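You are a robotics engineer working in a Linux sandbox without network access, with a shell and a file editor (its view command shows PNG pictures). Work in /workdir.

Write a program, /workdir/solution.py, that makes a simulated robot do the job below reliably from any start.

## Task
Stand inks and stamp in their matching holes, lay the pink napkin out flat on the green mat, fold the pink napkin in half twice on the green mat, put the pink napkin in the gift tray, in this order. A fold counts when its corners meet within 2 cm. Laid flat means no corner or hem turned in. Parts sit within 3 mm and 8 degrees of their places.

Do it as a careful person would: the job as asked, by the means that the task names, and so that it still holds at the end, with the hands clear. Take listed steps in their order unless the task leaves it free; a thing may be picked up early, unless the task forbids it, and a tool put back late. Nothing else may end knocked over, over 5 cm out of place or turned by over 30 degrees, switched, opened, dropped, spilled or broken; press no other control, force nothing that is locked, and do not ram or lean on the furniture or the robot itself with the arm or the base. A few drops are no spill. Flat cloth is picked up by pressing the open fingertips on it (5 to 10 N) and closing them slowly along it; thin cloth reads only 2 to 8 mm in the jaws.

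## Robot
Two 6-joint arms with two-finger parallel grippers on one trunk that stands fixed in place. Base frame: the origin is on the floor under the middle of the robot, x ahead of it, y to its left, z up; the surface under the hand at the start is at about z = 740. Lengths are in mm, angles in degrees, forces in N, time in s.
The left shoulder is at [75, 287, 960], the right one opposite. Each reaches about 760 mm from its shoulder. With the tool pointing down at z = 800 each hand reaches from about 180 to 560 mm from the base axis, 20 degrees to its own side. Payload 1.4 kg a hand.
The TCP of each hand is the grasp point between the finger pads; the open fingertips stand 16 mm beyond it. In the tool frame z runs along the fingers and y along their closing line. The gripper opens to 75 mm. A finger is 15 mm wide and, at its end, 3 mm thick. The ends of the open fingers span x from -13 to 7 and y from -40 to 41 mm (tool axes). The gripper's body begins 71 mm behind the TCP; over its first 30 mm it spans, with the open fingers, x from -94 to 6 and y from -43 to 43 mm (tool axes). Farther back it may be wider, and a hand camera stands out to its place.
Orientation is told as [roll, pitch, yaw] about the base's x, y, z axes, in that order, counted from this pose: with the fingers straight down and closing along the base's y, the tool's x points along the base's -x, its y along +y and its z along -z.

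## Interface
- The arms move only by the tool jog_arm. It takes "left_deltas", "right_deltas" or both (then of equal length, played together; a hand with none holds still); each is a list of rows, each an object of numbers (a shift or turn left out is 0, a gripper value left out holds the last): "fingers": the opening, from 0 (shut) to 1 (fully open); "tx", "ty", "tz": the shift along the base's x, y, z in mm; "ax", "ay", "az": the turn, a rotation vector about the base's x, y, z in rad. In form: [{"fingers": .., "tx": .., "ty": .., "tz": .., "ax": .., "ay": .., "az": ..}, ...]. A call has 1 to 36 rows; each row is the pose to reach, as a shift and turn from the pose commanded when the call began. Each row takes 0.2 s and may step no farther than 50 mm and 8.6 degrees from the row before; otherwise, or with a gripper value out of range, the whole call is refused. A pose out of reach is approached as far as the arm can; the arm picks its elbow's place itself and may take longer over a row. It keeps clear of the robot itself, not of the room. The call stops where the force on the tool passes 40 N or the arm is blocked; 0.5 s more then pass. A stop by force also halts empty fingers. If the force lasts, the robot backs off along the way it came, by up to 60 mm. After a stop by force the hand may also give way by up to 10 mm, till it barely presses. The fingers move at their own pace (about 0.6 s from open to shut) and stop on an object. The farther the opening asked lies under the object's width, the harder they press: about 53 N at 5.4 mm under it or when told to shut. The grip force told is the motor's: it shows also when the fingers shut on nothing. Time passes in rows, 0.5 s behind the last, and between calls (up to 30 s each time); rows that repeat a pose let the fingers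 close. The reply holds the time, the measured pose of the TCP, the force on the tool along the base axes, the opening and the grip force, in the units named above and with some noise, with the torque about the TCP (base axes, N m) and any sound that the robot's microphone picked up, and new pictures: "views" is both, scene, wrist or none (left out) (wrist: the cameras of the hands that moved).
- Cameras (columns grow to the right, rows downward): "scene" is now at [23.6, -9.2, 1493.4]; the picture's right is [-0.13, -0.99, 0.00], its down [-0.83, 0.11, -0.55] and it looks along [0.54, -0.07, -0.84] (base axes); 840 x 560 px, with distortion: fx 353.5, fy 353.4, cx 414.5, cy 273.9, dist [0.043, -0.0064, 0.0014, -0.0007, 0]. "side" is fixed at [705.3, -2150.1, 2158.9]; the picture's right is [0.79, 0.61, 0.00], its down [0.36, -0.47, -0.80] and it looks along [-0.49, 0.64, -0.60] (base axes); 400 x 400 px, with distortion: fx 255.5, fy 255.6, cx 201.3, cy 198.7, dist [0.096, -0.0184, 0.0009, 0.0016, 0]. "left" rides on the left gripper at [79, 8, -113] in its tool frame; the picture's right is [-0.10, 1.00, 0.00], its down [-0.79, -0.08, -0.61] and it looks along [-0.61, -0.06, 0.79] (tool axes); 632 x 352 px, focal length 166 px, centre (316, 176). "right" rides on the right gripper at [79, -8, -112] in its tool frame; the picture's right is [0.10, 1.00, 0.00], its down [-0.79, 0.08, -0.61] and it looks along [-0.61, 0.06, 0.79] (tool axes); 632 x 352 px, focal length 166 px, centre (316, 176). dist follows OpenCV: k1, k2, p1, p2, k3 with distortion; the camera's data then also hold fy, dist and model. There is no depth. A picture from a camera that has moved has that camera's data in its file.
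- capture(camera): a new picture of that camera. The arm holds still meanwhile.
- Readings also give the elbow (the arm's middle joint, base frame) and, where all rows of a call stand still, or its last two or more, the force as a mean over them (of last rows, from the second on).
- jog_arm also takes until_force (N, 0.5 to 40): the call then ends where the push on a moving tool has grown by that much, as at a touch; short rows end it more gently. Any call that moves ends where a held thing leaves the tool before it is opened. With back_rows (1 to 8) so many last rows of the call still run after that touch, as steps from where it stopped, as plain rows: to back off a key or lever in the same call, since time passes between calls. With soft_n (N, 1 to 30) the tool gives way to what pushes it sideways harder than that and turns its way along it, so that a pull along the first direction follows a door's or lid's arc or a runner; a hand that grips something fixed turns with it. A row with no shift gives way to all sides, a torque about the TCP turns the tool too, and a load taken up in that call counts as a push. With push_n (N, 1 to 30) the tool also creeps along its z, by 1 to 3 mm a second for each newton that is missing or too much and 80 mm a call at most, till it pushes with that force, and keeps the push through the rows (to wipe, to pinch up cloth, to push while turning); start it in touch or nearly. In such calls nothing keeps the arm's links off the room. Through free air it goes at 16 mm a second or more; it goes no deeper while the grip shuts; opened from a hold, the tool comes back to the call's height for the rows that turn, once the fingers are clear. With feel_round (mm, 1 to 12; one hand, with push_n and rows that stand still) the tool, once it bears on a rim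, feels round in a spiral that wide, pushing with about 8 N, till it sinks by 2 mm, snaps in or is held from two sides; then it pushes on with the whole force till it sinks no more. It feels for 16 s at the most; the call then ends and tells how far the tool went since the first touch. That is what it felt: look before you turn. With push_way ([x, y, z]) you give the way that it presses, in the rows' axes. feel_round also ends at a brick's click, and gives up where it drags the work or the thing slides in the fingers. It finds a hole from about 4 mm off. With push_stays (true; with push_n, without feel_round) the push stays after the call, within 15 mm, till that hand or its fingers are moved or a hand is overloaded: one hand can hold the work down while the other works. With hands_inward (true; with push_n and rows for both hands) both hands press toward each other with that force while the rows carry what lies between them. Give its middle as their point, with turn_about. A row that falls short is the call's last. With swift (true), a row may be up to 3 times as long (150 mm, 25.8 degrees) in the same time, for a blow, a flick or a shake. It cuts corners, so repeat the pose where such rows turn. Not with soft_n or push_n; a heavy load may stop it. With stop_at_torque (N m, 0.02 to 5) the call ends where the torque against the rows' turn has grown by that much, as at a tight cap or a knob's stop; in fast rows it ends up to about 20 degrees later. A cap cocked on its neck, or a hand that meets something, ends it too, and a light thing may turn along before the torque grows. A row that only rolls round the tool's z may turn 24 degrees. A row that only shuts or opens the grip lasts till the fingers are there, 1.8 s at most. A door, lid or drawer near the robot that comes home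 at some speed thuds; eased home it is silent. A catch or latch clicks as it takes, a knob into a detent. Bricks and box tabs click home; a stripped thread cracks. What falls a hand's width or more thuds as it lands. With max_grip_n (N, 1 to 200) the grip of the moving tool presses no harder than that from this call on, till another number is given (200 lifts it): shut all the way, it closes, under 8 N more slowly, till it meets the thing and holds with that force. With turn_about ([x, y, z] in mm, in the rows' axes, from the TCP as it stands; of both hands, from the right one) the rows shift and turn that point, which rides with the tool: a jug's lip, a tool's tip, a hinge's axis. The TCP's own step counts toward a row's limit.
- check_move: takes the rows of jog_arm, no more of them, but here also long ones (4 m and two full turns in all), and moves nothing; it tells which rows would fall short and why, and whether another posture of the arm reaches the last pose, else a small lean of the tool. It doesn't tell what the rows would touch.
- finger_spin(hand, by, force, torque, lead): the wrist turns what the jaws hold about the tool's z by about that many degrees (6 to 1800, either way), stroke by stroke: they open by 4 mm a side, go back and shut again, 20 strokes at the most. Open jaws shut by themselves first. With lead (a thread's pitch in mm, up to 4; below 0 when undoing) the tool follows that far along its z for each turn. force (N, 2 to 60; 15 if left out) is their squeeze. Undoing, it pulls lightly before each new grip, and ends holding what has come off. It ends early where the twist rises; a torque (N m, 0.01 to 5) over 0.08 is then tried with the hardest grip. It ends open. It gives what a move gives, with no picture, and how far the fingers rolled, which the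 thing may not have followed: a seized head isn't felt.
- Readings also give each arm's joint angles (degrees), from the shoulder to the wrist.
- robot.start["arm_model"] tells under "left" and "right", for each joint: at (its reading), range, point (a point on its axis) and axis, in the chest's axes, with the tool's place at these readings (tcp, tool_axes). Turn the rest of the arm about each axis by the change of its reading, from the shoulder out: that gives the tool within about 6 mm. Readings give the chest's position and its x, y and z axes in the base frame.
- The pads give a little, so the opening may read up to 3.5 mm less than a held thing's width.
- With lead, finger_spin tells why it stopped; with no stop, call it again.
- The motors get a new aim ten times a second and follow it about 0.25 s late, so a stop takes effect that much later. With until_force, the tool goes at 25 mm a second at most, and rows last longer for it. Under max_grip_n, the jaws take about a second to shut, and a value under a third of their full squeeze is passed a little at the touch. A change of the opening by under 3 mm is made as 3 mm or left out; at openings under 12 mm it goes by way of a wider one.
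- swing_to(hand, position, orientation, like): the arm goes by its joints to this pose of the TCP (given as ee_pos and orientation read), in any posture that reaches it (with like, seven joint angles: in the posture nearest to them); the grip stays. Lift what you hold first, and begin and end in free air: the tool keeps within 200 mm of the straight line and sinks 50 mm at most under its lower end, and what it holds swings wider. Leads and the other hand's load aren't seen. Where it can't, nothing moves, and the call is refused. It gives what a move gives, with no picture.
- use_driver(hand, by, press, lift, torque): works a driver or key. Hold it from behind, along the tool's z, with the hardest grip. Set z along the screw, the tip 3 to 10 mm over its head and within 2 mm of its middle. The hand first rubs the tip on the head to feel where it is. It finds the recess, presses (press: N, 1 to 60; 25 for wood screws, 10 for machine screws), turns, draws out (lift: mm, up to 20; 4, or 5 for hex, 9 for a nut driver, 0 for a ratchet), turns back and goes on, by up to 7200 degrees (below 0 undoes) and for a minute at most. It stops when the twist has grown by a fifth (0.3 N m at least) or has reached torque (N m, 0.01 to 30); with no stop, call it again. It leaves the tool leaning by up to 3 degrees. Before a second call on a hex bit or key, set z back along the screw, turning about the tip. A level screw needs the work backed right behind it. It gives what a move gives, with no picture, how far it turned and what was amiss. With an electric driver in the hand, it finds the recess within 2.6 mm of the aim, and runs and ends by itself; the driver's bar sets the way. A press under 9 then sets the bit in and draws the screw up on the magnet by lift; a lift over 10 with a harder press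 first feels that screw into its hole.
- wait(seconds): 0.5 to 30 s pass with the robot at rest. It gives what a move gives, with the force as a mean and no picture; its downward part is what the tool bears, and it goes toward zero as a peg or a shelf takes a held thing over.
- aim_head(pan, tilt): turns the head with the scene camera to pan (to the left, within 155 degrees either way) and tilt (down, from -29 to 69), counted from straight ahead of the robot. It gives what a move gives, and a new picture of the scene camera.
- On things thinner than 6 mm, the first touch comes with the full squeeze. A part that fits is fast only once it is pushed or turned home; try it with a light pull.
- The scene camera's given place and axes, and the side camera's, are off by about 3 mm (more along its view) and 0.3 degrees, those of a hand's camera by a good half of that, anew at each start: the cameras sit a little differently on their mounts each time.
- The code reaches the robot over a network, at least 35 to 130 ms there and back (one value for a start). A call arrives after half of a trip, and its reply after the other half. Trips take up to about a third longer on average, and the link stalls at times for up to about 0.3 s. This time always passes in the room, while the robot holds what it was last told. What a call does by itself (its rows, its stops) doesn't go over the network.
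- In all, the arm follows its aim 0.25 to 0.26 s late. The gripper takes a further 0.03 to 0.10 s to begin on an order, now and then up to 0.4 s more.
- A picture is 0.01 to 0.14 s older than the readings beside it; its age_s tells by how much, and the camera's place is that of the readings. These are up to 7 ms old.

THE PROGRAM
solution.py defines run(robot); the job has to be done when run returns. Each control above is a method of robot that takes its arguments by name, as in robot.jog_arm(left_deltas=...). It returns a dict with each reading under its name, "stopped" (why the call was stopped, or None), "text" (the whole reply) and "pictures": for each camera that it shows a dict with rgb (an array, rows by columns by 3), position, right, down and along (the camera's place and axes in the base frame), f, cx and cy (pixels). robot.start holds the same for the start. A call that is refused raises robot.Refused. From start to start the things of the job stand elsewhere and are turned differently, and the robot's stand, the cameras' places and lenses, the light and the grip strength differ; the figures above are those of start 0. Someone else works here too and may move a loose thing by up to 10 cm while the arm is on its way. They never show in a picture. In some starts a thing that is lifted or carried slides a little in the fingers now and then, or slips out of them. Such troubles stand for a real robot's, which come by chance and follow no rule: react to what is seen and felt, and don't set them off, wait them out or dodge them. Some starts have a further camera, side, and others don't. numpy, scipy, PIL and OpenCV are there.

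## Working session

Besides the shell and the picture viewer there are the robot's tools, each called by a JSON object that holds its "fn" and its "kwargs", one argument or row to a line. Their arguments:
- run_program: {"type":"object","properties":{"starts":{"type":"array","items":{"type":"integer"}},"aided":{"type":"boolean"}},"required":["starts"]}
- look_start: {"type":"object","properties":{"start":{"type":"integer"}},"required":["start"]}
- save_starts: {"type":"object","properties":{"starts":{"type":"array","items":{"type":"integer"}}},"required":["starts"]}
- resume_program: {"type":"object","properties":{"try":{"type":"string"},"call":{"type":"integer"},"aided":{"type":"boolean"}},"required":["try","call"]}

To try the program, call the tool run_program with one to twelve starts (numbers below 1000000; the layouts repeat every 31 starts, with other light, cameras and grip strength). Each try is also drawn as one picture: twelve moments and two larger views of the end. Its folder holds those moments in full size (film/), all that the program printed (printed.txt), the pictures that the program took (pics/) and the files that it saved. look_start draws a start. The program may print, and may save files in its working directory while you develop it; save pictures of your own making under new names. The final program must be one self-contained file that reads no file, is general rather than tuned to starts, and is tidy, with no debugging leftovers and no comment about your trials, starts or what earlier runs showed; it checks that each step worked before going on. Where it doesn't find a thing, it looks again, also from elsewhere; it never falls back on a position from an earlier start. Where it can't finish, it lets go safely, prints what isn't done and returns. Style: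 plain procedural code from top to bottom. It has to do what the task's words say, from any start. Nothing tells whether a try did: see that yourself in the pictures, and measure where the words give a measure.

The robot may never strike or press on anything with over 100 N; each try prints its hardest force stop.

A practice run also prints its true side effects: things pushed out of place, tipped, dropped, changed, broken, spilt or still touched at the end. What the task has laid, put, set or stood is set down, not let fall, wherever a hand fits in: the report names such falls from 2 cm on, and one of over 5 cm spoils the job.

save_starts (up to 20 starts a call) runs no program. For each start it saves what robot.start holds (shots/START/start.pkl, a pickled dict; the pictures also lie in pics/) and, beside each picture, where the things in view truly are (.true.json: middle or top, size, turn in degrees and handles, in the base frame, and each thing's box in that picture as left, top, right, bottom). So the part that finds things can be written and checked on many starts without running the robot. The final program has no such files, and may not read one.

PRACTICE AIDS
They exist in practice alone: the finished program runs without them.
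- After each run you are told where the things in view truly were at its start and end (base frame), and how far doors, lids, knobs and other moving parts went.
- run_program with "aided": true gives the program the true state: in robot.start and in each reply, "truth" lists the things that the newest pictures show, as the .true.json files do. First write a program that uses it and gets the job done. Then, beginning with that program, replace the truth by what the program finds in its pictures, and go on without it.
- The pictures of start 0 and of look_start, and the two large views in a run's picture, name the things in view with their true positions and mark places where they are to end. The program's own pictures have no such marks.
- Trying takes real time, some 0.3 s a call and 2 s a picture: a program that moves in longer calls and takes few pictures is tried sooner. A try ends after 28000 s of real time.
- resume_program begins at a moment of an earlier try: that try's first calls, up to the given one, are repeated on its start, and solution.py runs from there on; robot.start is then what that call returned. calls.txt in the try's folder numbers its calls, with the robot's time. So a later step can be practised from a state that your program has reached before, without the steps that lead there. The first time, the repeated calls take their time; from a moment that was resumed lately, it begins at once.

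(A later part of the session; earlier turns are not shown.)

```bash
cd /workdir/dev; cat p5_fold.py p7_main.py
```

```text
# ---------------------------------------------------------------- folding the napkin

def descent(run, hang, trail):
    """The fingertips' way in laying down cloth that hangs so far, as (distance still to go, height, trail).

    It begins at a shallow slope, so that the hems are drawn out behind and not tucked under.
    """
    return (run, hang + 18, trail - 4), (hang - 14, hang - 14, trail), (24, 25, trail), (0, 14, trail)


def off_trunk(S, side, pose):
    """How far the robot itself reckons the hand's camera to be from its trunk."""
    p, R = forward(side, joints_for(S, side, *pose))
    x, _, z = p + R @ [81, 0, -118]
    return max(x - TRUNK_X, z - TRUNK_Z)


def carrying(S, side, frame, hold, ahead, height, trail):
    """The best (cost, pose) for a hand in a frame, with its fingers trailing along x by about trail degrees.

    hold is the hand's (y in the frame, yaw in the frame, lean).
    """
    aside, turn, lean = hold
    point, yaw, best = from_frame(frame, [ahead, aside], MAT_Z + height), max(np.degrees(frame[2]) + turn, -122), (np.inf, None)
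    for roll in sorted(range(-48, 49, 4), key=lambda roll: abs(roll - trail)):
        if abs(roll - trail) / 5 < best[0]:
            pose = tips_at(point, tool(yaw, lean, -np.sign(turn) * roll))
            cost = min(strain(S, side, pose, SHUT_HAND), 300 - margin(S, side, *pose)) + abs(roll - trail) / 5
            cost += 2 * max(43 - off_trunk(S, side, pose), 0)
            best = min(best, (cost, pose), key=lambda entry: entry[0])
    return best


def plan_fold(S, start, choices, opening, frames, costs, hang, trail):
    """The cheapest (cost, frame, holds, descent) for pinching in the start frame and laying down in one of these frames.

    choices lists the (cost, holds) to choose from.
    """
    def effort(frame, holds, stage):
        found = {side: carrying(S, side, frame, hold, *stage) for side, hold in holds.items()}
        return found['left'][0] + found['right'][0] + crowding(S, {side: found[side][1] for side in SIDES})

    points, options, best = hand_points(opening), [], (np.inf, None, None, None)
    for cost, holds in choices:
        poses = [{side: tips_at(from_frame(start, [0, aside], MAT_Z + z), tool(np.degrees(start[2]) + turn, lean))
                  for side, (aside, turn, lean) in holds.items()} for z in (-6, 50)]
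        options.append((cost + sum(max(strain(S, side, pair[side], points) for pair in poses) for side in SIDES)
                        + crowding(S, poses[0]), holds))
    for pinching, holds in sorted(options, key=lambda option: option[0])[:6]:
        for cost, frame in zip(costs + pinching, frames):
            cost += 2 * effort(frame, holds, (0, 14, trail)) if cost < best[0] else 0
            for short in (0, 30, 60, 90):
                if cost + short / 4 < best[0]:
                    way = descent(300 - short, hang, trail)
                    best = min(best, (cost + short / 4 + effort(frame, holds, way[0]), frame, holds, way), key=lambda entry: entry[0])
    return best


def likeliest(S, frames, footprint, extra, count=24):
    """Those of these frames, and their costs, in which a footprint lies best on the mat and clear of the tray."""
    costs = frame_costs(S, frames, footprint, [], 1.0, extra)
    return frames[np.argsort(costs)[:count]], np.sort(costs)[:count]


def plan_first_fold(S, line):
    """The (cost, frame, holds, descent, start frame) for lifting the flat napkin by its left and right edge, and laying it aslant."""
    corners = four_corners(line)
    start, half = abreast((corners[1] + corners[2]) / 2, (corners[0] + corners[3]) / 2)
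    frames = grid(S['mat'][0] + np.arange(-155, 51, 15), S['mat'][1] + np.arange(-75, 181, 15), np.radians([-43, -47]))
    far = np.linalg.norm(in_frames(frames, [(60, 0)])[:, 0] - arm_base('right'), axis=1)
    frames, costs = likeliest(S, frames, oblong(12, 108, 126), np.abs(frames[:, 1] - 60) / 15 + 3 * np.maximum(far - 505, 0), 90)
    choices = [((left + right) / 3, {'left': (half - 20, -90, left), 'right': (20 - half, 90, right)})
               for left, right in grid(range(1, 20, 6), range(1, 20, 6))]
    return *plan_fold(S, start, choices, 44, frames, costs, 149, 40), start


def plan_second_fold(S, line):
    """The same for lifting the doubled napkin by its long edges, and laying it toward the robot."""
    corners = four_corners(line)
    first = np.linalg.norm(corners - np.roll(corners, 1, 0), axis=1).argmax()
    middles = ((corners + np.roll(corners, 1, 0)) / 2)[[first, first - 2]]
    start, half = abreast(*sorted(middles, key=lambda middle: -middle[1]))
    frames = grid(np.arange(340, 461, 20), S['mat'][1] + np.arange(-120, 121, 20), np.radians([-20, -10, 0, 10]))
    frames, costs = likeliest(S, frames, oblong(-30, 130, 78), np.abs(frames - [380, -30, -0.1]) @ [0.1, 0.1, 15], 40)
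    choices = [((left + right) / 4 + 90 - turn, {'left': (half - 20, -90, left), 'right': (20 - half, turn, right)})
               for left, right, turn in grid(range(16, 41, 4), range(4, 33, 4), (90, 86, 82, 76))]
    return *plan_fold(S, start, choices, 70, frames, costs, 138, 48), start


def fold(S, plan, opening, force, widen, thickest):
    """Pinches the napkin at both ends of its middle line, lifts it so that it hangs doubled, and lays it down.

    A pinch that has missed, or has caught a lump thicker than thickest, is spread out again.
    """
    _, frame, holds, stages, start = plan
    bites = {side: (from_frame(start, [0, aside], 0)[:2], np.degrees(start[2]) + turn, lean) for side, (aside, turn, lean) in holds.items()}
    def log(t, f): say(t, to_frame(f, corners(S)).T.round().astype(int).tolist(), (nap()[:, 2] - 742).astype(int), [width(S, side) for side in SIDES], [miss(S, side).round().astype(int).tolist() for side in SIDES])  #DEV
    say('fold', round(plan[0]), start * [1, 1, 57.3], frame * [1, 1, 57.3], {s: np.round(h).tolist() for s, h in holds.items()}, stages[0]); log('before', start); S['last'] = frame  #DEV
    if not pinch(S, bites, opening, force, play=(7, 4)) or max(width(S, side) for side in SIDES) > thickest:
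        if press(S, bites, 3):
            grip(S, dict.fromkeys(SIDES, np.linspace(8, opening, 6)), rows=7)
        lift_off(S)
        return
    log('pinched', start)  #DEV
    holds = {side: (aside + np.sign(aside) * widen, turn, lean) for side, (aside, turn, lean) in holds.items()}

    def sweep(way, **options):
        paths = {side: [carrying(S, side, where, hold, *stage)[1] for where, stage in way] for side, hold in holds.items()}
        return move(S, paths, **options) and all(holds_cloth(S, side) for side in SIDES)

    ahead, height, trail = stages[0]
    top = np.r_[from_frame(frame, [ahead, 0], 0)[:2], frame[2]]
    up = [(start + (top - start) * share, (0, height + 20 * (1 - share ** 2), trail * share)) for share in np.linspace(0, 1, 7)]
    if not (sweep([(start, (0, height / 2, 0)), up[0]], step=24) and sweep(up[1:], step=26, turn=5, hold=3)):
        return
    settle(S, SIDES, 4, 1)
    log('hanging', frame)  #DEV
    down = [(frame, np.add(a, np.subtract(b, a) * share)) for a, b in zip(stages, stages[1:]) for share in (0.5, 1)]
    if not sweep(down[:2], step=26, hold=1): return  #DEV
    log('touched', frame); keep(S, head_picture(S), 'hang'); down = down[2:]  #DEV
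    if sweep(down, step=26, hold=2):
        log('laid', frame)  #DEV
        S['let go at'] = [tips(S, side) for side in SIDES]
        grip(S, dict.fromkeys(SIDES, 22))
        sweep([(frame, (-opening / 2 - 4, 16, stages[-1][2]))], step=10)


def misfit(line, length, breadth):
    """By how many mm an outline differs from an oblong of this size."""
    sides = sorted(cv2.minAreaRect(np.float32(line))[1])
    return max(abs(sides[0] - breadth), abs(sides[1] - length), abs(area(line) - length * breadth) / length)


def look_at_fold(S):
    release(S, opening=26, height=14)
    line = look_at_napkin(S, z=CLOTH_Z + 2)
    judged(S, line); checkpoint(S, '%s_%d' % (S['tag'], DEV['calls']))  #DEV
    return line


def open_corner(line):
    """The frame between the tips of the packet's layers, with its x out along the diagonal, and how far they lie apart."""
    corners = four_corners(line)
    k = ((corners - corners.mean(0)) @ toward(-50)).argmax()
    way = heading(corners[k] - corners[k - 2])
    first, second = (line[(line @ toward(way + turn)).argmax()] for turn in (-30, 30))
    return np.r_[(first + second) / 2, np.radians(way)], np.linalg.norm(first - second) - 4


def nudge(S, corner, depth, opening, by, force):
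    """Sets a fingertip on the layers that stick out at either side of the open corner, and draws them together."""
    spot, options = from_frame(corner, [-depth, 0], 0)[:2], []
    for side, yaw in itertools.product(SIDES, np.degrees(corner[2]) + [0, 180]):
        cost, lean = stance(S, side, spot, wrap(yaw), opening)
        options.append((cost, side, (spot, wrap(yaw), lean)))
    cost, side, bite = min(options, key=lambda option: option[0])
    if cost < 100 and come_down(S, {side: bite}, opening, 16):
        press_at(S, {side: bite}, force)
        openings = np.linspace(opening, opening - by, max(int(by / 4), 1) + 1)[1:]
        say('nudging', side, np.r_[tuple(bite)], S['misses'], miss(S, side), gaps())  #DEV
        grip(S, {side: openings}, rows=len(openings) + 2)
        say('nudged', width(S, side), gaps())  #DEV
        lift_off(S, [side])


def fold_twice(S):
    """Lays the napkin flat and folds it twice, beginning anew if a fold turns out badly.  Gives the packet's outline."""
    loose = []
    for count in range(8):
        line, plan = lay_flat(S, loose)
        checkpoint(S, 'flat%d' % DEV['calls']); S['tag'] = 'fold1'  #DEV
        fold(S, plan, 44, 7, 3, 12)
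        line, loose = look_at_fold(S), []
        for thickest in (5.5, 7, 12):
            if misfit(line, 316, 158) < 11 + count and (plan := plan_second_fold(S, line))[0] < 300:
                S['tag'] = 'fold2'  #DEV
                fold(S, plan, 70, 10, -1, thickest)
                line = look_at_fold(S)
                loose = [from_frame(plan[1], [135, -75], 0)[:2]] if misfit(line, 158, 156) < 32 else []
        if loose:
            line = even_up(S, line)
            if misfit(line, 158, 156) < 16 + count:
                return line
    raise Trouble('the folds do not come out neatly')


# ---------------------------------------------------------------- the job

def pack_napkin(S, undone):
    """Folds the napkin and puts it in the tray, and carries the tray back to where it stood."""
    for _ in range(3):
        make_room(S)
        line = fold_twice(S)
        checkpoint(S, 'twice%d' % DEV['calls'])  #DEV
        undone[:] = STEPS[3:]
        if put_in_tray(S, line):
            checkpoint(S, 'in')  #DEV
            break
        undone[:] = STEPS[1:]
        take_out(S)
    else:
        raise Trouble('the napkin does not come to lie neatly in the tray')
    undone[:] = STEPS[4:]
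    if not move_tray(S, S['tray home'], 16, loaded=True):
        raise Trouble('the tray cannot be carried back')
    S['tag'] = 'home'  #DEV
    line = look_at_napkin(S, z=CLOTH_Z + 4)
    judged(S, line)  #DEV
    undone[:] = [] if lies_in_tray(S, line) else STEPS[3:4]


STEPS = ['standing the inks and the stamp in their holes', 'laying the napkin flat', 'folding it twice',
         'putting it in the tray', 'leaving the tray in its place']


def run(robot):
    robot = Wrap(robot)  #DEV
    S = begin(robot)
    undone = list(STEPS)
    try:
        get_ready(S)
        checkpoint(S, 'ready')  #DEV
        stand_parts(S)
        checkpoint(S, 'parts')  #DEV
        undone.pop(0)
        pack_napkin(S, undone)
    except (Trouble, robot.Refused) as trouble:
        print('Trouble:', trouble)
        release(S, [side for side in SIDES if 'mat' in S and holds_cloth(S, side)])
    except Exception: print(traceback.format_exc())  #DEV
    withdraw(S)
    print('Not done: ' + '; '.join(undone) if undone else 'Done.')
    print(' \n' * 1100)  #DEV
```

```bash
cd /workdir/dev; sed -n 1,330p p4_cloth.py
```

```text
# ---------------------------------------------------------------- seeing the napkin

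NAPKIN = 312.0
CLOTH_Z = 744.0
SHUT_HAND = hand_points(10)
PRESS_REACH = (275.0, 690.0)


def resampled(line, spacing=2.0):
    closed = np.vstack([line, line[:1]])
    run = np.r_[0, np.cumsum(np.linalg.norm(np.diff(closed, axis=0), axis=1))]
    return np.stack([np.interp(np.arange(0, run[-1], spacing), run, closed[:, k]) for k in (0, 1)], 1)


def napkin_outline(pic, mat, z=CLOTH_Z):
    """The napkin's outline at a height, anticlockwise with a point every 2 mm, or None."""
    low = mat[:2] + [-300, -640]
    cells = low + 2.0 * np.moveaxis(np.indices((350, 600)), 0, -1)
    pixels = project(pic, np.dstack([cells, np.full(cells.shape[:2], z)]))
    mask = ((sample(likeness(pic, 'pink'), pixels) > 0.5) & in_picture(pic, pixels)).astype(np.uint8)
    mask = cv2.morphologyEx(cv2.morphologyEx(mask, cv2.MORPH_CLOSE, square(3)), cv2.MORPH_OPEN, square(3))
    line = max(cv2.findContours(mask, cv2.RETR_EXTERNAL, cv2.CHAIN_APPROX_NONE)[0], key=cv2.contourArea, default=None)
    if line is None or cv2.contourArea(line) < 1000:
        return None
    line = low + 2.0 * line[:, 0, ::-1]
    line = resampled(gaussian_filter1d(line, 1.5, axis=0, mode='wrap')[::1 if area(line) > 0 else -1])
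    outward = unit(np.roll(line, -2, 0) - np.roll(line, 2, 0))[:, ::-1] * [1, -1]
    offsets = np.arange(-7, 7.1, 1.0)
    scans = line[:, None] + outward[:, None] * offsets[:, None]
    colours = sample(smooth(pic, 0.7) / pic['white'], project(pic, np.dstack([scans, np.full(scans.shape[:2], z)])))
    pinkness = colours @ [1, -2, 1]
    fall = pinkness[:, :-4] - pinkness[:, 4:]
    weights = np.maximum(fall - 0.6 * fall.max(1, keepdims=True), 0) + 1e-9
    shifts = gaussian_filter1d(weights @ offsets[2:-2] / weights.sum(1), 1.5, mode='wrap')
    return resampled(line + outward * shifts[:, None])


def area(line):
    return cv2.contourArea(np.float32(line), True)


def depth_in(line, points):
    """How far points lie inside an outline."""
    line = np.float32(line[::2])
    return np.array([cv2.pointPolygonTest(line, (float(x), float(y)), True) for x, y in points[:, :2]])


def corner_at(line, index):
    """The corner near a point of the outline: its tip, its angle, its two edges' ways and how far they run straight."""
    line = np.roll(line, -index, 0)
    ways, middles, runs = [], [], []
    for edge in (line, line[::-1]):
        middle = edge[4:22].mean(0)
        way = np.linalg.svd(edge[4:22] - middle)[2][0]
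        way *= np.sign(way @ (middle - line[0]))
        run = 22
        while run < min(170, len(edge) // 2):
            chord = unit(edge[run] - edge[4])
            if np.abs((edge[4:run] - edge[4]) @ [chord[1], -chord[0]]).max() > 4:
                break
            run += 1
        ways, middles, runs = ways + [way], middles + [middle], runs + [2.0 * run]
    angle = (heading(ways[1]) - heading(ways[0])) % 360
    tip = line[0]
    if 50 < angle < 130:
        tip = middles[0] + ways[0] * np.linalg.solve(np.c_[ways[0], -ways[1]], middles[1] - middles[0])[0]
    return {'tip': tip, 'angle': angle, 'ways': ways, 'runs': runs, 'blunt': np.linalg.norm(line - tip, axis=1).min(),
            'index': index}


def corners_of(line):
    """All corners that stick out of the outline."""
    ahead, behind = unit(np.roll(line, -12, 0) - line), unit(line - np.roll(line, 12, 0))
    turn = np.degrees(np.arctan2(behind[:, 0] * ahead[:, 1] - behind[:, 1] * ahead[:, 0], (ahead * behind).sum(1)))
    peaks = np.flatnonzero((turn == maximum_filter1d(turn, 21, mode='wrap')) & (turn > min(35, turn.max() - 1)))
    return [corner_at(line, index) for index in peaks]


def doubt(corner):
    """How unlike a flat corner of the napkin a corner of its outline is."""
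    return abs(corner['angle'] - 90) + 3 * max(corner['blunt'] - 3, 0) + sum(max(90 - run, 0) for run in corner['runs']) / 4


def edge_doubt(line, first, second):
    """How unlike an edge of the napkin the outline is from one of its corners to another."""
    stretch = np.roll(line, -first['index'], 0)[:(second['index'] - first['index']) % len(line)]
    chord, surplus = second['tip'] - first['tip'], 2.0 * len(stretch) - 305
    bulge = np.ptp((stretch - first['tip']) @ unit([chord[1], -chord[0]]))
    return (doubt(first) + doubt(second) + bulge) / 2 + max(surplus, -0.3 * surplus) + max(np.linalg.norm(chord) - 315, 0)


def four_corners(line):
    """Where the four straight sides that fit an outline meet, anticlockwise from the far right."""
    box = cv2.boxPoints(cv2.minAreaRect(np.float32(line))).astype(float)
    box = box[np.argsort([(heading(corner - box.mean(0)) + 90) % 360 for corner in box])]
    sides = []
    for start, end in zip(box, np.roll(box, -1, 0)):
        along, inward = to_frame(np.r_[start, np.radians(heading(end - start))], line).T
        size, breadth = np.linalg.norm(end - start), inward.max()
        near = line[(np.abs(along - size / 2) < 0.38 * size) & (inward < breadth / 4)]
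        sides.append(cv2.fitLine(np.float32(near if len(near) > 5 else [start, end]), cv2.DIST_HUBER, 2, 0.01, 0.01).reshape(2, 2))
    return np.array([b + v * np.linalg.solve(np.c_[u, -v], b - a)[1] for (u, a), (v, b) in zip(np.roll(sides, 1, 0), sides)])


def frame_of(corners):
    ahead = unit(corners[0] + corners[1] - corners[2] - corners[3])
    left = unit(corners[1] + corners[2] - corners[0] - corners[3])
    return np.r_[corners.mean(0), np.radians(heading(ahead + [left[1], -left[0]]))]


def bluntness(line):
    """By how many mm an outline falls short of each of its four corners."""
    return np.linalg.norm(line[:, None] - four_corners(line), axis=2).min(0)


def roughness(line):
    """By how many mm the worst corner, hem or side of an outline falls short of the flat napkin's."""
    corners = four_corners(line)
    dent = depth_in(resampled(corners), line).max()
    notch = depth_in(resampled(cv2.convexHull(np.float32(line))[:, 0]), line).max()
    short = NAPKIN - np.linalg.norm(corners - np.roll(corners, 1, 0), axis=1).min()
    return max(dent, 0.7 * bluntness(line).max(), notch, 0.7 * short, NAPKIN - area(line) / NAPKIN)


def look_at_napkin(S, sides=tuple(SIDES), z=CLOTH_Z):
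    """Takes these hands out of the way and gives the napkin's outline."""
    withdraw(S, sides)
    pic = head_picture(S)
    line = napkin_outline(pic, S['mat'], z)
    keep(S, dict(pic, line=line), S.get('tag', ''))  #DEV
    naplog(S.get('tag', ''))  #DEV
    if line is None:
        raise Trouble('the napkin is not in view')
    return line


# ---------------------------------------------------------------- handling the napkin

def stance(S, side, xy, yaw, opening):
    """The cost and the lean with which a hand that faces yaw can press its fingertips on the table at a point."""
    points, best = hand_points(opening), (np.inf, None)
    for lean in sorted(range(-15, 55, 3), key=lambda lean: abs(lean - 4)):
        cost = abs(lean - 4) / 3
        if cost < best[0]:
            low, high = (tips_at(at(xy, MAT_Z + z), tool(yaw, lean)) for z in (-14, 60))
            spare = min(margin(S, side, *low), margin(S, side, *high))
            if spare > 3:
                gap = min(room(S, side, low, points), room(S, side, high, points))
                best = min(best, (cost + 0.6 * max(12 - spare, 0) + max(8 - gap, 0) + 20 * max(-gap, 0), lean),
                           key=lambda entry: entry[0])
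    return best


def bite_near(S, side, line, target, yaw=None, opening=34.0, inset=13.0):
    """The best (cost, point, yaw, lean) for pinching near a target with both fingertips on the napkin."""
    yaw = heading(target - arm_base(side)) if yaw is None else yaw
    spots = target + grid(np.arange(-57, 58, 3), np.arange(-57, 58, 3))
    spots = spots[depth_in(line, spots) > inset]
    best = (np.inf, None, None, None)
    for turn in sorted(range(-90, 91, 15), key=abs):
        if abs(turn) / 10 < best[0]:
            half = toward(yaw + turn + 90) * opening / 2
            good = spots[np.minimum(depth_in(line, spots + half), depth_in(line, spots - half)) > inset]
            if len(good):
                spot = good[np.linalg.norm(good - target, axis=1).argmin()]
                effort, lean = stance(S, side, spot, yaw + turn, opening)
                cost = effort + abs(turn) / 10 + max(np.linalg.norm(spot - target) - 36, 0) / 2
                best = min(best, (cost, spot, yaw + turn, lean), key=lambda entry: entry[0])
    return best


def crowding(S, poses):
    gap = apart(S, poses)
    return max(15 - gap, 0) / 2 + 5 * max(3 - gap, 0)


def abreast(first, second):
    """The frame that has these points on its y axis, the first one to the left, and half their distance."""
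    return np.r_[(first + second) / 2, np.radians(wrap(heading(first - second) - 90))], np.linalg.norm(first - second) / 2


def pressing(S, side, pose, force):
    """The pose to aim at so that the fingertips press straight down with a force where this pose puts them."""
    q = joints_for(S, side, *pose)
    heights = [p[2] + TIP * R[2, 2] for p, R in (forward(side, q + change) for change in 1e-3 * np.eye(7, 6))]
    return true_pose(side, S['model'][side], q - force * (np.array(heights[:6]) - heights[6]) / STIFFNESS)


def over(bites, height):
    """The poses that have the fingertips at a height over the mat at each (point, yaw, lean[, roll])."""
    return {side: tips_at(at(xy, MAT_Z + height), tool(*angles)) for side, (xy, *angles) in bites.items()}


def come_down(S, bites, opening, height=10.0):
    """Brings the open fingertips to just above the cloth, two hands from their own sides.  False if they did not get there."""
    for side, (p, R) in over(bites, 70).items():
        if np.linalg.norm(p - S['aim'][side][0]) > 70:
            near = len(bites) == 2 and apart(S, over(bites, 70)) < 90
            if not travel(S, side, (p + near * np.array([-25, 80 * SIDES[side], 0]), R), fingers={side: opening}):
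                return False
    way = {side: [over(bites, z)[side] for z in (55, 35)] for side in bites}
    if not (move(S, way, hold=1, fingers=dict.fromkeys(bites, opening)) and move(S, over(bites, height), step=15, hold=1)):
        return False
    settle(S, bites, 2, 3)
    return True


def press(S, bites, force):
    return move(S, {side: [pose, pressing(S, side, pose, force)] for side, pose in over(bites, 0).items()}, step=10, hold=2)


def press_at(S, bites, force, play=(4.5, 2.2)):
    """Presses the open fingertips on the cloth, and sets them down anew where they stand amiss by more than play."""
    aims = dict(bites)
    for count in range(4):
        while not press(S, aims, force) and force > 12:
            force *= 0.85
        misses = {side: tips(S, side) - xy for side, (xy, *_) in bites.items()}
        amiss = [side for side in bites if (np.abs(to_frame(np.r_[0, 0, np.radians(bites[side][1])], misses[side])) > play).any()]
        S['misses'] = (S['misses'] if count else []) + [[to_frame(np.r_[0, 0, np.radians(bites[side][1])], misses[side]).round().astype(int).tolist() for side in bites]]  #DEV
        if not amiss or count == 3:
            return
        move(S, over(aims, 9), step=10, hold=1)
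        aims.update({side: (aims[side][0] - 0.7 * misses[side], *aims[side][1:]) for side in amiss})
        move(S, over(aims, 9), hold=1)


def pinch_once(S, bites, opening, force, play):
    if not come_down(S, bites, opening):
        return
    press_at(S, bites, force, play)
    for _ in range(10):
        rows = round(max(width(S, side) for side in bites) / 5) + 1
        steps = {side: np.linspace(width(S, side), 0, rows + 1)[1:] for side in bites}
        if grip(S, {side: np.where(step < 4, 0, step) for side, step in steps.items()}, rows=rows):
            break
        press(S, bites, force)
    move(S, {side: [pose, over(bites, 28)[side]] for side, pose in over(bites, 4).items()}, step=12, hold=1)
    say('pinch', opening, force, [(side[0], np.r_[tuple(b)].round().astype(int).tolist()) for side, b in bites.items()], S['misses'], [width(S, side) for side in bites])  #DEV


def pinch(S, bites, opening, force, middle=None, play=(4.5, 2.2)):
    """Presses the open fingertips on the cloth at each (point, yaw, lean), shuts them and lifts a little.

    A hand that comes up empty tries again wider and harder, and a little nearer to the middle if that is given.
    """
    pinch_once(S, bites, opening, force, play)
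    again = {side: (xy if middle is None else xy + 9 * unit(middle - xy), *angles)
             for side, (xy, *angles) in bites.items() if not holds_cloth(S, side)}
    if again:
        pinch_once(S, again, min(opening + 10, 74), force + 4, play)
    return all(holds_cloth(S, side) for side in bites)


def holds_cloth(S, side):
    return 0.9 < width(S, side) < 22


def tips(S, side):
    p, R = hand(S, side)
    return (p + TIP * R[:, 2])[:2]


def aloft(S, side, xy, z, yaw=None):
    """The pose with the fingertips at a point, or as near to it as the arm reaches."""
    xy = np.array(xy[:2], float)
    while not (found := reaching(S, side, at(xy, z), yaw, np.interp(xy[0], (270, 310), (-8, 2)), 6)):
        xy -= 5 * unit(xy - arm_base(side) - 450 * unit(xy - arm_base(side)))
    return tips_at(at(xy, z), tool(*found))


def frames_round(S, turns):
    return grid(np.arange(230, 720, 5), S['mat'][1] + np.arange(-420, 150, 5), np.radians(turns))


def in_frames(frames, points):
    """The same points laid out in each of many frames."""
    c, s = np.cos(frames[:, 2:]), np.sin(frames[:, 2:])
    u, v = np.array(points, float).T
    return np.dstack([frames[:, :1] + c * u - s * v, frames[:, 1:2] + s * u + c * v])


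def oblong(back, front, half):
    return np.array([(back, -half), (front, -half), (front, half), (back, half)], float)


def frame_costs(S, frames, footprint, reaches, on_mat=0.0, extra=0.0):
    """For each frame, how badly a footprint keeps clear of the tray and these (side, point, limit) are in reach."""
    covered = in_frames(frames, resampled(np.array(footprint, float), 25))
    gaps = off_tray(S, covered)
    cost = extra + 2 * np.maximum(S['mat'][:2] + [-205, -420] - covered, 0).max((1, 2))
    cost += on_mat * np.maximum(np.abs(to_frame(S['mat'], in_frames(frames, footprint))) - MAT_SIZE / 2 + 25, 0).max(1).sum(1)
    cost += 0.3 * np.maximum(25 - gaps.min(1), 0) ** 2 + 40 * (gaps < 1).sum(1)
    for side, point, limit in reaches:
        point = in_frames(frames, [point])[:, 0]
        far = np.linalg.norm(point - arm_base(side), axis=1)
        cost += np.maximum(far - limit, 0) ** 2 / 100 + np.maximum(260 - far, 0) + np.maximum(265 - point[:, 0], 0)
    return cost


def best_frame(S, frames, *wishes):
    return frames[frame_costs(S, frames, *wishes).argmin()]


def lift(S, goals, length):
    """Takes the hands that hold the napkin up to these poses; two hands turn about their middle."""
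    def spread_of(poses):
        spots = np.array([p + TIP * R[:, 2] for p, R in poses])[:, :2]
        return spots.mean(0), spots - spots.mean(0)

    starts = [S['aim'][side] for side in goals]
    least = min(np.linalg.norm(spread_of(poses)[1][0]) for poses in (starts, goals.values()))
    paths = {side: [(p + UP * 50, R)] for side, (p, R) in zip(goals, starts)}
    for share, height in ((0.3, 0.55), (0.65, 0.85)):
        poses = [between(start, goal, share) for start, goal in zip(starts, goals.values())]
        middle, offsets = spread_of(poses)
        for side, (_, R), offset in zip(goals, poses, offsets):
            spot = middle + unit(offset) * max(np.linalg.norm(offset), least)
            paths[side].append(aloft(S, side, spot, MAT_Z + height * length, heading(R[:, 1]) - 90))
    return move(S, {side: path + [goals[side]] for side, path in paths.items()}, step=32, hold=1)


def lay(S, frame, length, holds, slack=0.0):
    """Lifts the held napkin clear and lays it down so that it trails from the frame's origin along its x.

    holds gives each hand's (y in the frame, yaw).  Two hands part by up to slack more, till the napkin is taut.
    """
    def point(side, ahead):
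```

```bash
cd /workdir/dev; sed -n 330,620p p4_cloth.py
```

```text
    def point(side, ahead):
        return from_frame(frame, [ahead, holds[side][0] + np.sign(holds[side][0]) * wider], 0)[:2]

    def stage(ahead, z):
        return {side: aloft(S, side, point(side, ahead), z, yaw) for side, (_, yaw) in holds.items()}

    top, run, wider = MAT_Z + length + 12, length + 90, 0.0
    while run > length and not all(point(side, run)[0] > max(250, S['mat'][0] - 200)
                                   and reaching(S, side, at(point(side, run), top), yaw, 2, 6)
                                   for side, (_, yaw) in holds.items()):
        run -= 5
    middle = 0.55 * run
    if not lift(S, stage(middle, top + 20), length):
        return False
    settle(S, holds, 4, 1)
    for _ in range(int(slack / 8)):
        wider += 8
        move(S, stage(middle, top + 20), hold=1)
        settle(S, holds, 4, 1)
        lack = abs(holds['left'][0]) + wider - abreast(tips(S, 'left'), tips(S, 'right'))[1]
        if lack > 7:
            wider -= lack + 5
            break
    move(S, stage(run, top), step=26, hold=3)
    naplog('up run %d wider %d' % (run, wider))  #DEV
    late = 0.6 * (run - length)
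    stages = [stage(late + (run - late) * share, MAT_Z + 24 + (top - MAT_Z - 24) * share) for share in (0.8, 0.6, 0.4, 0.2, 0)]
    return (move(S, {side: [poses[side] for poses in stages + [stage(0, MAT_Z + 16)]] for side in holds}, step=26, hold=1)
            and all(holds_cloth(S, side) for side in holds))


def release(S, sides=tuple(SIDES), opening=40.0, height=6.0):
    """Lets go of the napkin on the table.  What still hangs from a hand is first brought down over the mat."""
    def heights(z):
        return {side: (at(S['aim'][side][0], z - TIP * S['aim'][side][1][2, 2]), S['aim'][side][1]) for side in sides}

    empty = [side for side in sides if width(S, side) > 22]
    withdraw(S, empty)
    sides = [side for side in sides if side not in empty]
    if any(hand(S, side)[0][2] > MAT_Z + 75 for side in sides):
        spots = {side: S['mat'][:2] + [-30, -80 + 100 * SIDES[side] * (len(sides) - 1)] for side in sides}
        move(S, {side: [aloft(S, side, spot, z) for z in (max(S['aim'][side][0][2], 900), 800)] for side, spot in spots.items()}, step=28)
    if sides:
        move(S, heights(MAT_Z + height), step=14, hold=1)
        grip(S, dict.fromkeys(sides, opening))
        move(S, heights(MAT_Z + 70), step=22)


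# ---------------------------------------------------------------- laying the napkin out flat

def flat_place(S, ahead):
    """The frame for the flat napkin, so far ahead of the mat's middle."""
    frames = grid([S['mat'][0] + ahead], S['mat'][1] + np.arange(-130, 60, 4), np.radians([-6, -3, 0, 3, 6]))
    return best_frame(S, frames, oblong(-157, 157, 157), [(side, (0, 135 * sign), 450) for side, sign in SIDES.items()],
                      4.0, 200 * np.abs(frames[:, 2]))


def lay_out(S, way, half, twists, slack):
    """Lays the napkin from both hands on the mat, trailing away from the robot (way 1) or toward it, and lets go."""
    place = flat_place(S, -24 * way)
    origin = from_frame(place, [way * (14 - NAPKIN / 2), 0], 0)
    frame = np.r_[np.clip(origin[0], 270, 660), origin[1], place[2] + np.radians(90 - 90 * way)]
    holds = {side: (sign * way * half, np.degrees(place[2]) + twists[side]) for side, sign in SIDES.items()}
    say('lay out', way, frame, round(half), twists, slack)  #DEV
    if lay(S, frame, NAPKIN - 14, holds, slack):
        S['let go at'] = [tips(S, side) for side in SIDES]
        half = abreast(*S['let go at'])[1]

        def poses(out, z, force=0):
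            spots = {side: from_frame(frame, [0, sign * way * (half + out)], 0) for side, sign in SIDES.items()}
            return {side: pressing(S, side, aloft(S, side, spots[side], MAT_Z + z, holds[side][1]), force) for side in SIDES}

        move(S, poses(-4, 0, 2), step=8, hold=1)
        move(S, poses(20, 0, 2), step=4.4, fingers=dict.fromkeys(SIDES, np.linspace(0, 38, 7)[1:]), hold=2)
        move(S, poses(20, 60), step=20)


def trail_from_corner(S, line, loose):
    """Lays the napkin along its diagonal from a corner in the right hand.  Gives the outline, or None."""
    options = [(doubt(corner) / 2, corner['tip']) for corner in corners_of(line)] + [(-30, tip) for tip in loose]
    for count in range(2):
        bites = [(cost + 15 * S['dice'].random(), bite_near(S, 'right', line, target))
                 for cost, target in sorted(options, key=lambda option: option[0])[:5]]
        cost, (effort, *bite) = min(bites, key=lambda entry: entry[0] + entry[1][0])
        frame = best_frame(S, frames_round(S, np.arange(40, 101, 10)), [(0, 0), (260, -130), (430, 0), (260, 150)],
                           [('right', (0, 0), 350), ('right', (490, 0), 590), ('left', (270, -60), 500)])
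        if not (effort < np.inf and pinch(S, {'right': bite}, 34, 6, line.mean(0)) and lay(S, frame, 400, {'right': (0, None)})):
            return None
        S['tag'] = 'kite'  #DEV
        line = look_at_napkin(S, ['left'])
        far = np.linalg.norm(line - tips(S, 'right'), axis=1)
        say('kite', frame, far.max())  #DEV
        if far.max() > 330 or count:
            return line
        release(S)
        options = [(0, line[far.argmax()])]


def open_out(S, line, loose):
    """Trails the napkin from one corner, takes what looks like the next one in the left hand, and lays it from both."""
    line = trail_from_corner(S, line, loose)
    if line is None or not holds_cloth(S, 'right'):
        return
    held, options = tips(S, 'right'), []
    axis = np.r_[held, np.radians(heading(line[np.linalg.norm(line - held, axis=1).argmax()] - held))]
    for corner in corners_of(line):
        ahead, aside = to_frame(axis, line[corner['index']])
        if ahead > 100 and abs(aside) > 25:
            cost, *bite = bite_near(S, 'left', line, corner['tip'])
            if cost < np.inf:
                cost += max(crowding(S, {'left': over({'left': bite}, z)['left'], 'right': S['aim']['right']}) for z in (0, 70))
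                cost += abs(np.hypot(ahead, aside) - 285) / 2 + doubt(corner) / 4 - min(abs(aside), 100) / 4
                options.append((cost, bite))
            say('shoulder', line[corner['index']], round(ahead), round(aside), round(corner['angle']), round(min(cost, 999)))  #DEV
    cost, bite = min(options, key=lambda option: option[0], default=(np.inf, None))
    if cost < 100 and pinch(S, {'left': bite}, 34, 6, line.mean(0)):
        half = np.clip(abreast(tips(S, 'left'), held)[1] - 10, 95, 125)
        lay_out(S, -1, half, dict.fromkeys(SIDES, 0), 70)


def edge_bites(S, line, most):
    """Bites for both hands at the two corners that are likeliest to be neighbours, or None if that costs too much."""
    pairs, best = [], (most, None)
    for first, second in itertools.permutations(corners_of(line), 2):
        ends = [first['tip'], second['tip']]
        if np.linalg.norm(ends[0] - ends[1]) > 225:
            again = all(any(np.linalg.norm(end - spot) < 80 for spot in S['let go at']) for end in ends)
            pairs.append((edge_doubt(line, first, second) + 22 * again + 8 * S['dice'].random(), ends))
    for cost, ends in sorted(pairs, key=lambda pair: pair[0]):
        for corners in (ends, ends[::-1]):
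            yaw = np.degrees(abreast(*corners)[0][2])
            if abs(yaw) < 105 and cost + abs(yaw) / 8 < best[0]:
                found = {side: bite_near(S, side, line, corner, yaw) for side, corner in zip(SIDES, corners)}
                total = cost + abs(yaw) / 8 + found['left'][0] + found['right'][0]
                if total < best[0]:
                    bites = {side: found[side][1:] for side in SIDES}
                    best = min(best, (total + max(crowding(S, over(bites, z)) for z in (0, 70)), bites), key=lambda entry: entry[0])
    say('edge', round(best[0]), [round(pair[0]) for pair in sorted(pairs, key=lambda pair: pair[0])[:4]], best[1] and [(int(np.linalg.norm(corners_true(S) - b[0], axis=1).argmin()), round(np.linalg.norm(corners_true(S) - b[0], axis=1).min())) for b in best[1].values()])  #DEV
    return best[1]


def spread(S, line, opened, face=1):
    """Takes the napkin by two corners and lays it out on the mat, turned over if face is -1.  False if none are found."""
    bites = edge_bites(S, line, 200 if opened else 95)
    if bites and pinch(S, bites, 34, 8, line.mean(0)):
        start, half = abreast(tips(S, 'left'), tips(S, 'right'))
        twists = {side: wrap(bites[side][1] - np.degrees(start[2])) for side in SIDES}
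        taut = opened and half > 115
        lay_out(S, face * np.sign(to_frame(start, line.mean(0))[0]), half if taut else max(half - 8, 95), twists, 0 if taut else 50)
    return bool(bites)


def lift_off(S, sides=tuple(SIDES)):
    poses = {side: hand(S, side) for side in sides}
    move(S, {side: [(p + UP * 3, R), (p + UP * 50, R)] for side, (p, R) in poses.items()}, step=18)


def strokes(S, ways, opening):
    """The bites at the start and at the end of each hand's (start, end) on the cloth, for those hands that get there."""
    starts, ends = {}, {}
    for side, (start, end) in ways.items():
        options = []
        for yaw in -SIDES[side] * np.array([0, 25, 50, 75]):
            (cost, lean), (later, leaned) = stance(S, side, start, yaw, opening), stance(S, side, end, yaw, opening)
            options.append((cost + later + abs(yaw) / 10, yaw, lean, leaned))
        cost, yaw, lean, leaned = min(options, key=lambda option: option[0])
        if cost < 100:
            starts[side], ends[side] = (start, yaw, lean), (end, yaw, leaned)
    return starts, ends


def drag(S, ways, force):
    """Presses both hands on the cloth and slides each from its start to its end.  False if that is out of reach."""
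    starts, ends = strokes(S, ways, 24)
    if len(starts) < 2:
        return False
    if come_down(S, starts, 24) and press(S, starts, force):
        move(S, {side: pressing(S, side, pose, force) for side, pose in over(ends, 0).items()}, step=8, hold=2)
        say('dragged', [np.r_[ends[side][0] - starts[side][0], tips(S, side) - ends[side][0]].round().astype(int).tolist() for side in SIDES], flat_errors(S))  #DEV
    lift_off(S)
    return True


def corner_for(side, way):
    """Which of the four corners is a hand's at the napkin's far (way 1) or near (-1) end."""
    return {('right', 1): 0, ('left', 1): 1, ('left', -1): 2, ('right', -1): 3}[side, way]


def slide(S, line, ahead):
    """Slides the napkin by its two leading corners to so far ahead of the mat's middle, which draws it smooth."""
    corners, most = four_corners(line), max(abs(ahead) + 6, 40)
    front, back = PRESS_REACH[1] - NAPKIN / 2, PRESS_REACH[0] + NAPKIN / 2
    now, goal = frame_of(corners), flat_place(S, np.clip(S['mat'][0] + ahead, back - most, front + most) - S['mat'][0])
    way, inset, ways = 1 if now[0] < goal[0] else -1, max(30, goal[0] - front, back - goal[0]), {}
    for side, sign in SIDES.items():
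        spot = to_frame(now, corners[corner_for(side, way)]) - [way * inset, sign * 38]
        ways[side] = from_frame(now, spot, 0)[:2], from_frame(goal, spot + [0, sign * 8], 0)[:2]
    say('slide', ahead, now, goal, round(inset))  #DEV
    return drag(S, ways, 4)


def comb(S, line, way):
    """Slides the far (way 1) or near (-1) hem off the mat and back over its edge, which turns out what is tucked under."""
    S['tag'] = 'out'  #DEV
    return slide(S, line, 60 * way) and slide(S, look_at_napkin(S), -16 * way)


def square_up(S, line, skew):
    """Stretches the shorter diagonal.  skew: by how much the one from the far right corner is the longer."""
    corners, ways = four_corners(line), {}
    for side, sign in SIDES.items():
        tip = corners[corner_for(side, sign * np.sign(skew))]
        outward = unit(tip - corners.mean(0))
        ways[side] = tip - 50 * outward, tip - (44 - 0.5 * min(abs(skew), 30)) * outward
    return drag(S, ways, 7)


def iron(S, line, corners, raised=0.0):
    """Brushes each hand's corner outward with the shut fingertips, just above the cloth, and presses it flat."""
    spots, blunt, ways = four_corners(line), bluntness(line), {}
    for side, k in corners.items():
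        inward = unit(spots.mean(0) - spots[k])
        ways[side] = spots[k] + inward * max(44, 2 * blunt[k] + 20), spots[k] + inward * 11
    starts, ends = strokes(S, ways, 0)
    before = corners_true(S), nap()[:, 2] - 742  #DEV
    if starts and come_down(S, starts, 0, raised + 7):
        move(S, over(ends, raised + 4.5), step=6, hold=1)
        low = [miss(S, side).round().astype(int).tolist() for side in ends]  #DEV
        press(S, ends, 6)
        say('ironed', corners, [int(np.linalg.norm(before[0] - ends[side][0], axis=1).argmin()) for side in ends], low, [(tips(S, side) - ends[side][0]).round().astype(int).tolist() for side in ends], (corners_true(S) - before[0]).round().astype(int).tolist(), before[1].round(), (nap()[:, 2] - 742).round())  #DEV
    if starts:
        lift_off(S, starts)


def touch_up(S, line, rough, done):
    """Does the next thing that can smooth a napkin that lies nearly flat, and gives its name.  None if nothing is left."""
    corners, blunt = four_corners(line), bluntness(line)
    skew = np.linalg.norm(corners[0] - corners[2]) - np.linalg.norm(corners[1] - corners[3])
    worse = 1 if blunt[:2].max() > blunt[2:].max() else -1
    say('blunt', blunt.round(), 'skew %.0f' % skew, 'own', [int(np.linalg.norm(corners_true(S) - c, axis=1).argmin()) for c in corners])  #DEV
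    inward = 1 if corners[:, 0].mean() < S['mat'][0] else -1
    pulled = 'pull' in done and off_rim(S['mat'], line).max() < 0 or done.count('pull') > 2
    for way in (inward, -inward)[:1 + pulled]:
        if ('iron', way) not in done:
            iron(S, line, {side: corner_for(side, way) for side in SIDES})
            return 'iron', way
    if not pulled and slide(S, line, 24 * inward):
        return 'pull'
    if abs(skew) > 9 and rough < 14 and done.count('stretch') < 2 and square_up(S, line, skew):
        return 'stretch'
    for way, least in ((worse, 5.8), (-worse, 8.5)):
        if rough > least and ('comb', way) not in done and comb(S, line, way):
            return 'comb', way
    return None


def lay_flat(S, loose=()):
    """Works on the napkin till it lies flat on the mat.  Gives its outline and the plan for the first fold.

    loose lists places where the napkin's own corners are known to lie.
    """
    spreads, done, stuck = [], [], 0
    for count in range(80):
        line = look_at_napkin(S)
        fill = area(line) / NAPKIN ** 2
        rough = roughness(line) if fill > 0.8 else np.inf
        say('RESULT', S.get('tag'), flat_errors(S), 'area %.3f rough %.1f' % (fill, rough), 'depth', depth_in(line, corners_true(S)).round(), 'z', (nap()[:, 2] - 742).round())  #DEV
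        near = rough < (45 if spreads.count(True) > 1 else 26) and np.linalg.norm(line.mean(0) - flat_place(S, 0)[:2]) < 100
        if near and (step := touch_up(S, line, rough, done)):
            done.append(step)
            S['tag'] = step if isinstance(step, str) else step[0] + 'NF'[step[1] > 0]  #DEV
            continue
        if rough < 8 + max(count - 12, 0) / 10 and off_rim(S['mat'], line).max() < 0:
            plan = plan_first_fold(S, line)
            if plan[0] < 200 + 10 * count:
                return line, plan
        stuck = stuck + 1 if done else stuck
        face = -1 if done and stuck % 2 == 0 else 1
        if face < 0:
            S['let go at'] = []
        if (fill > 0.8 or fill > 0.45 and spreads.count(False) < 3) and len(spreads) < 12 and spread(S, line, fill > 0.8, face):
            spreads.append(bool(fill > 0.8))
        else:
            open_out(S, line, loose)
            spreads, loose = [], ()
        S['tag'] = 'open' if not spreads else 'flip' if face < 0 else 'spread' if spreads[-1] else 'hang'  #DEV
        done = []
        release(S)
    raise Trouble('the napkin does not come to lie flat')
```

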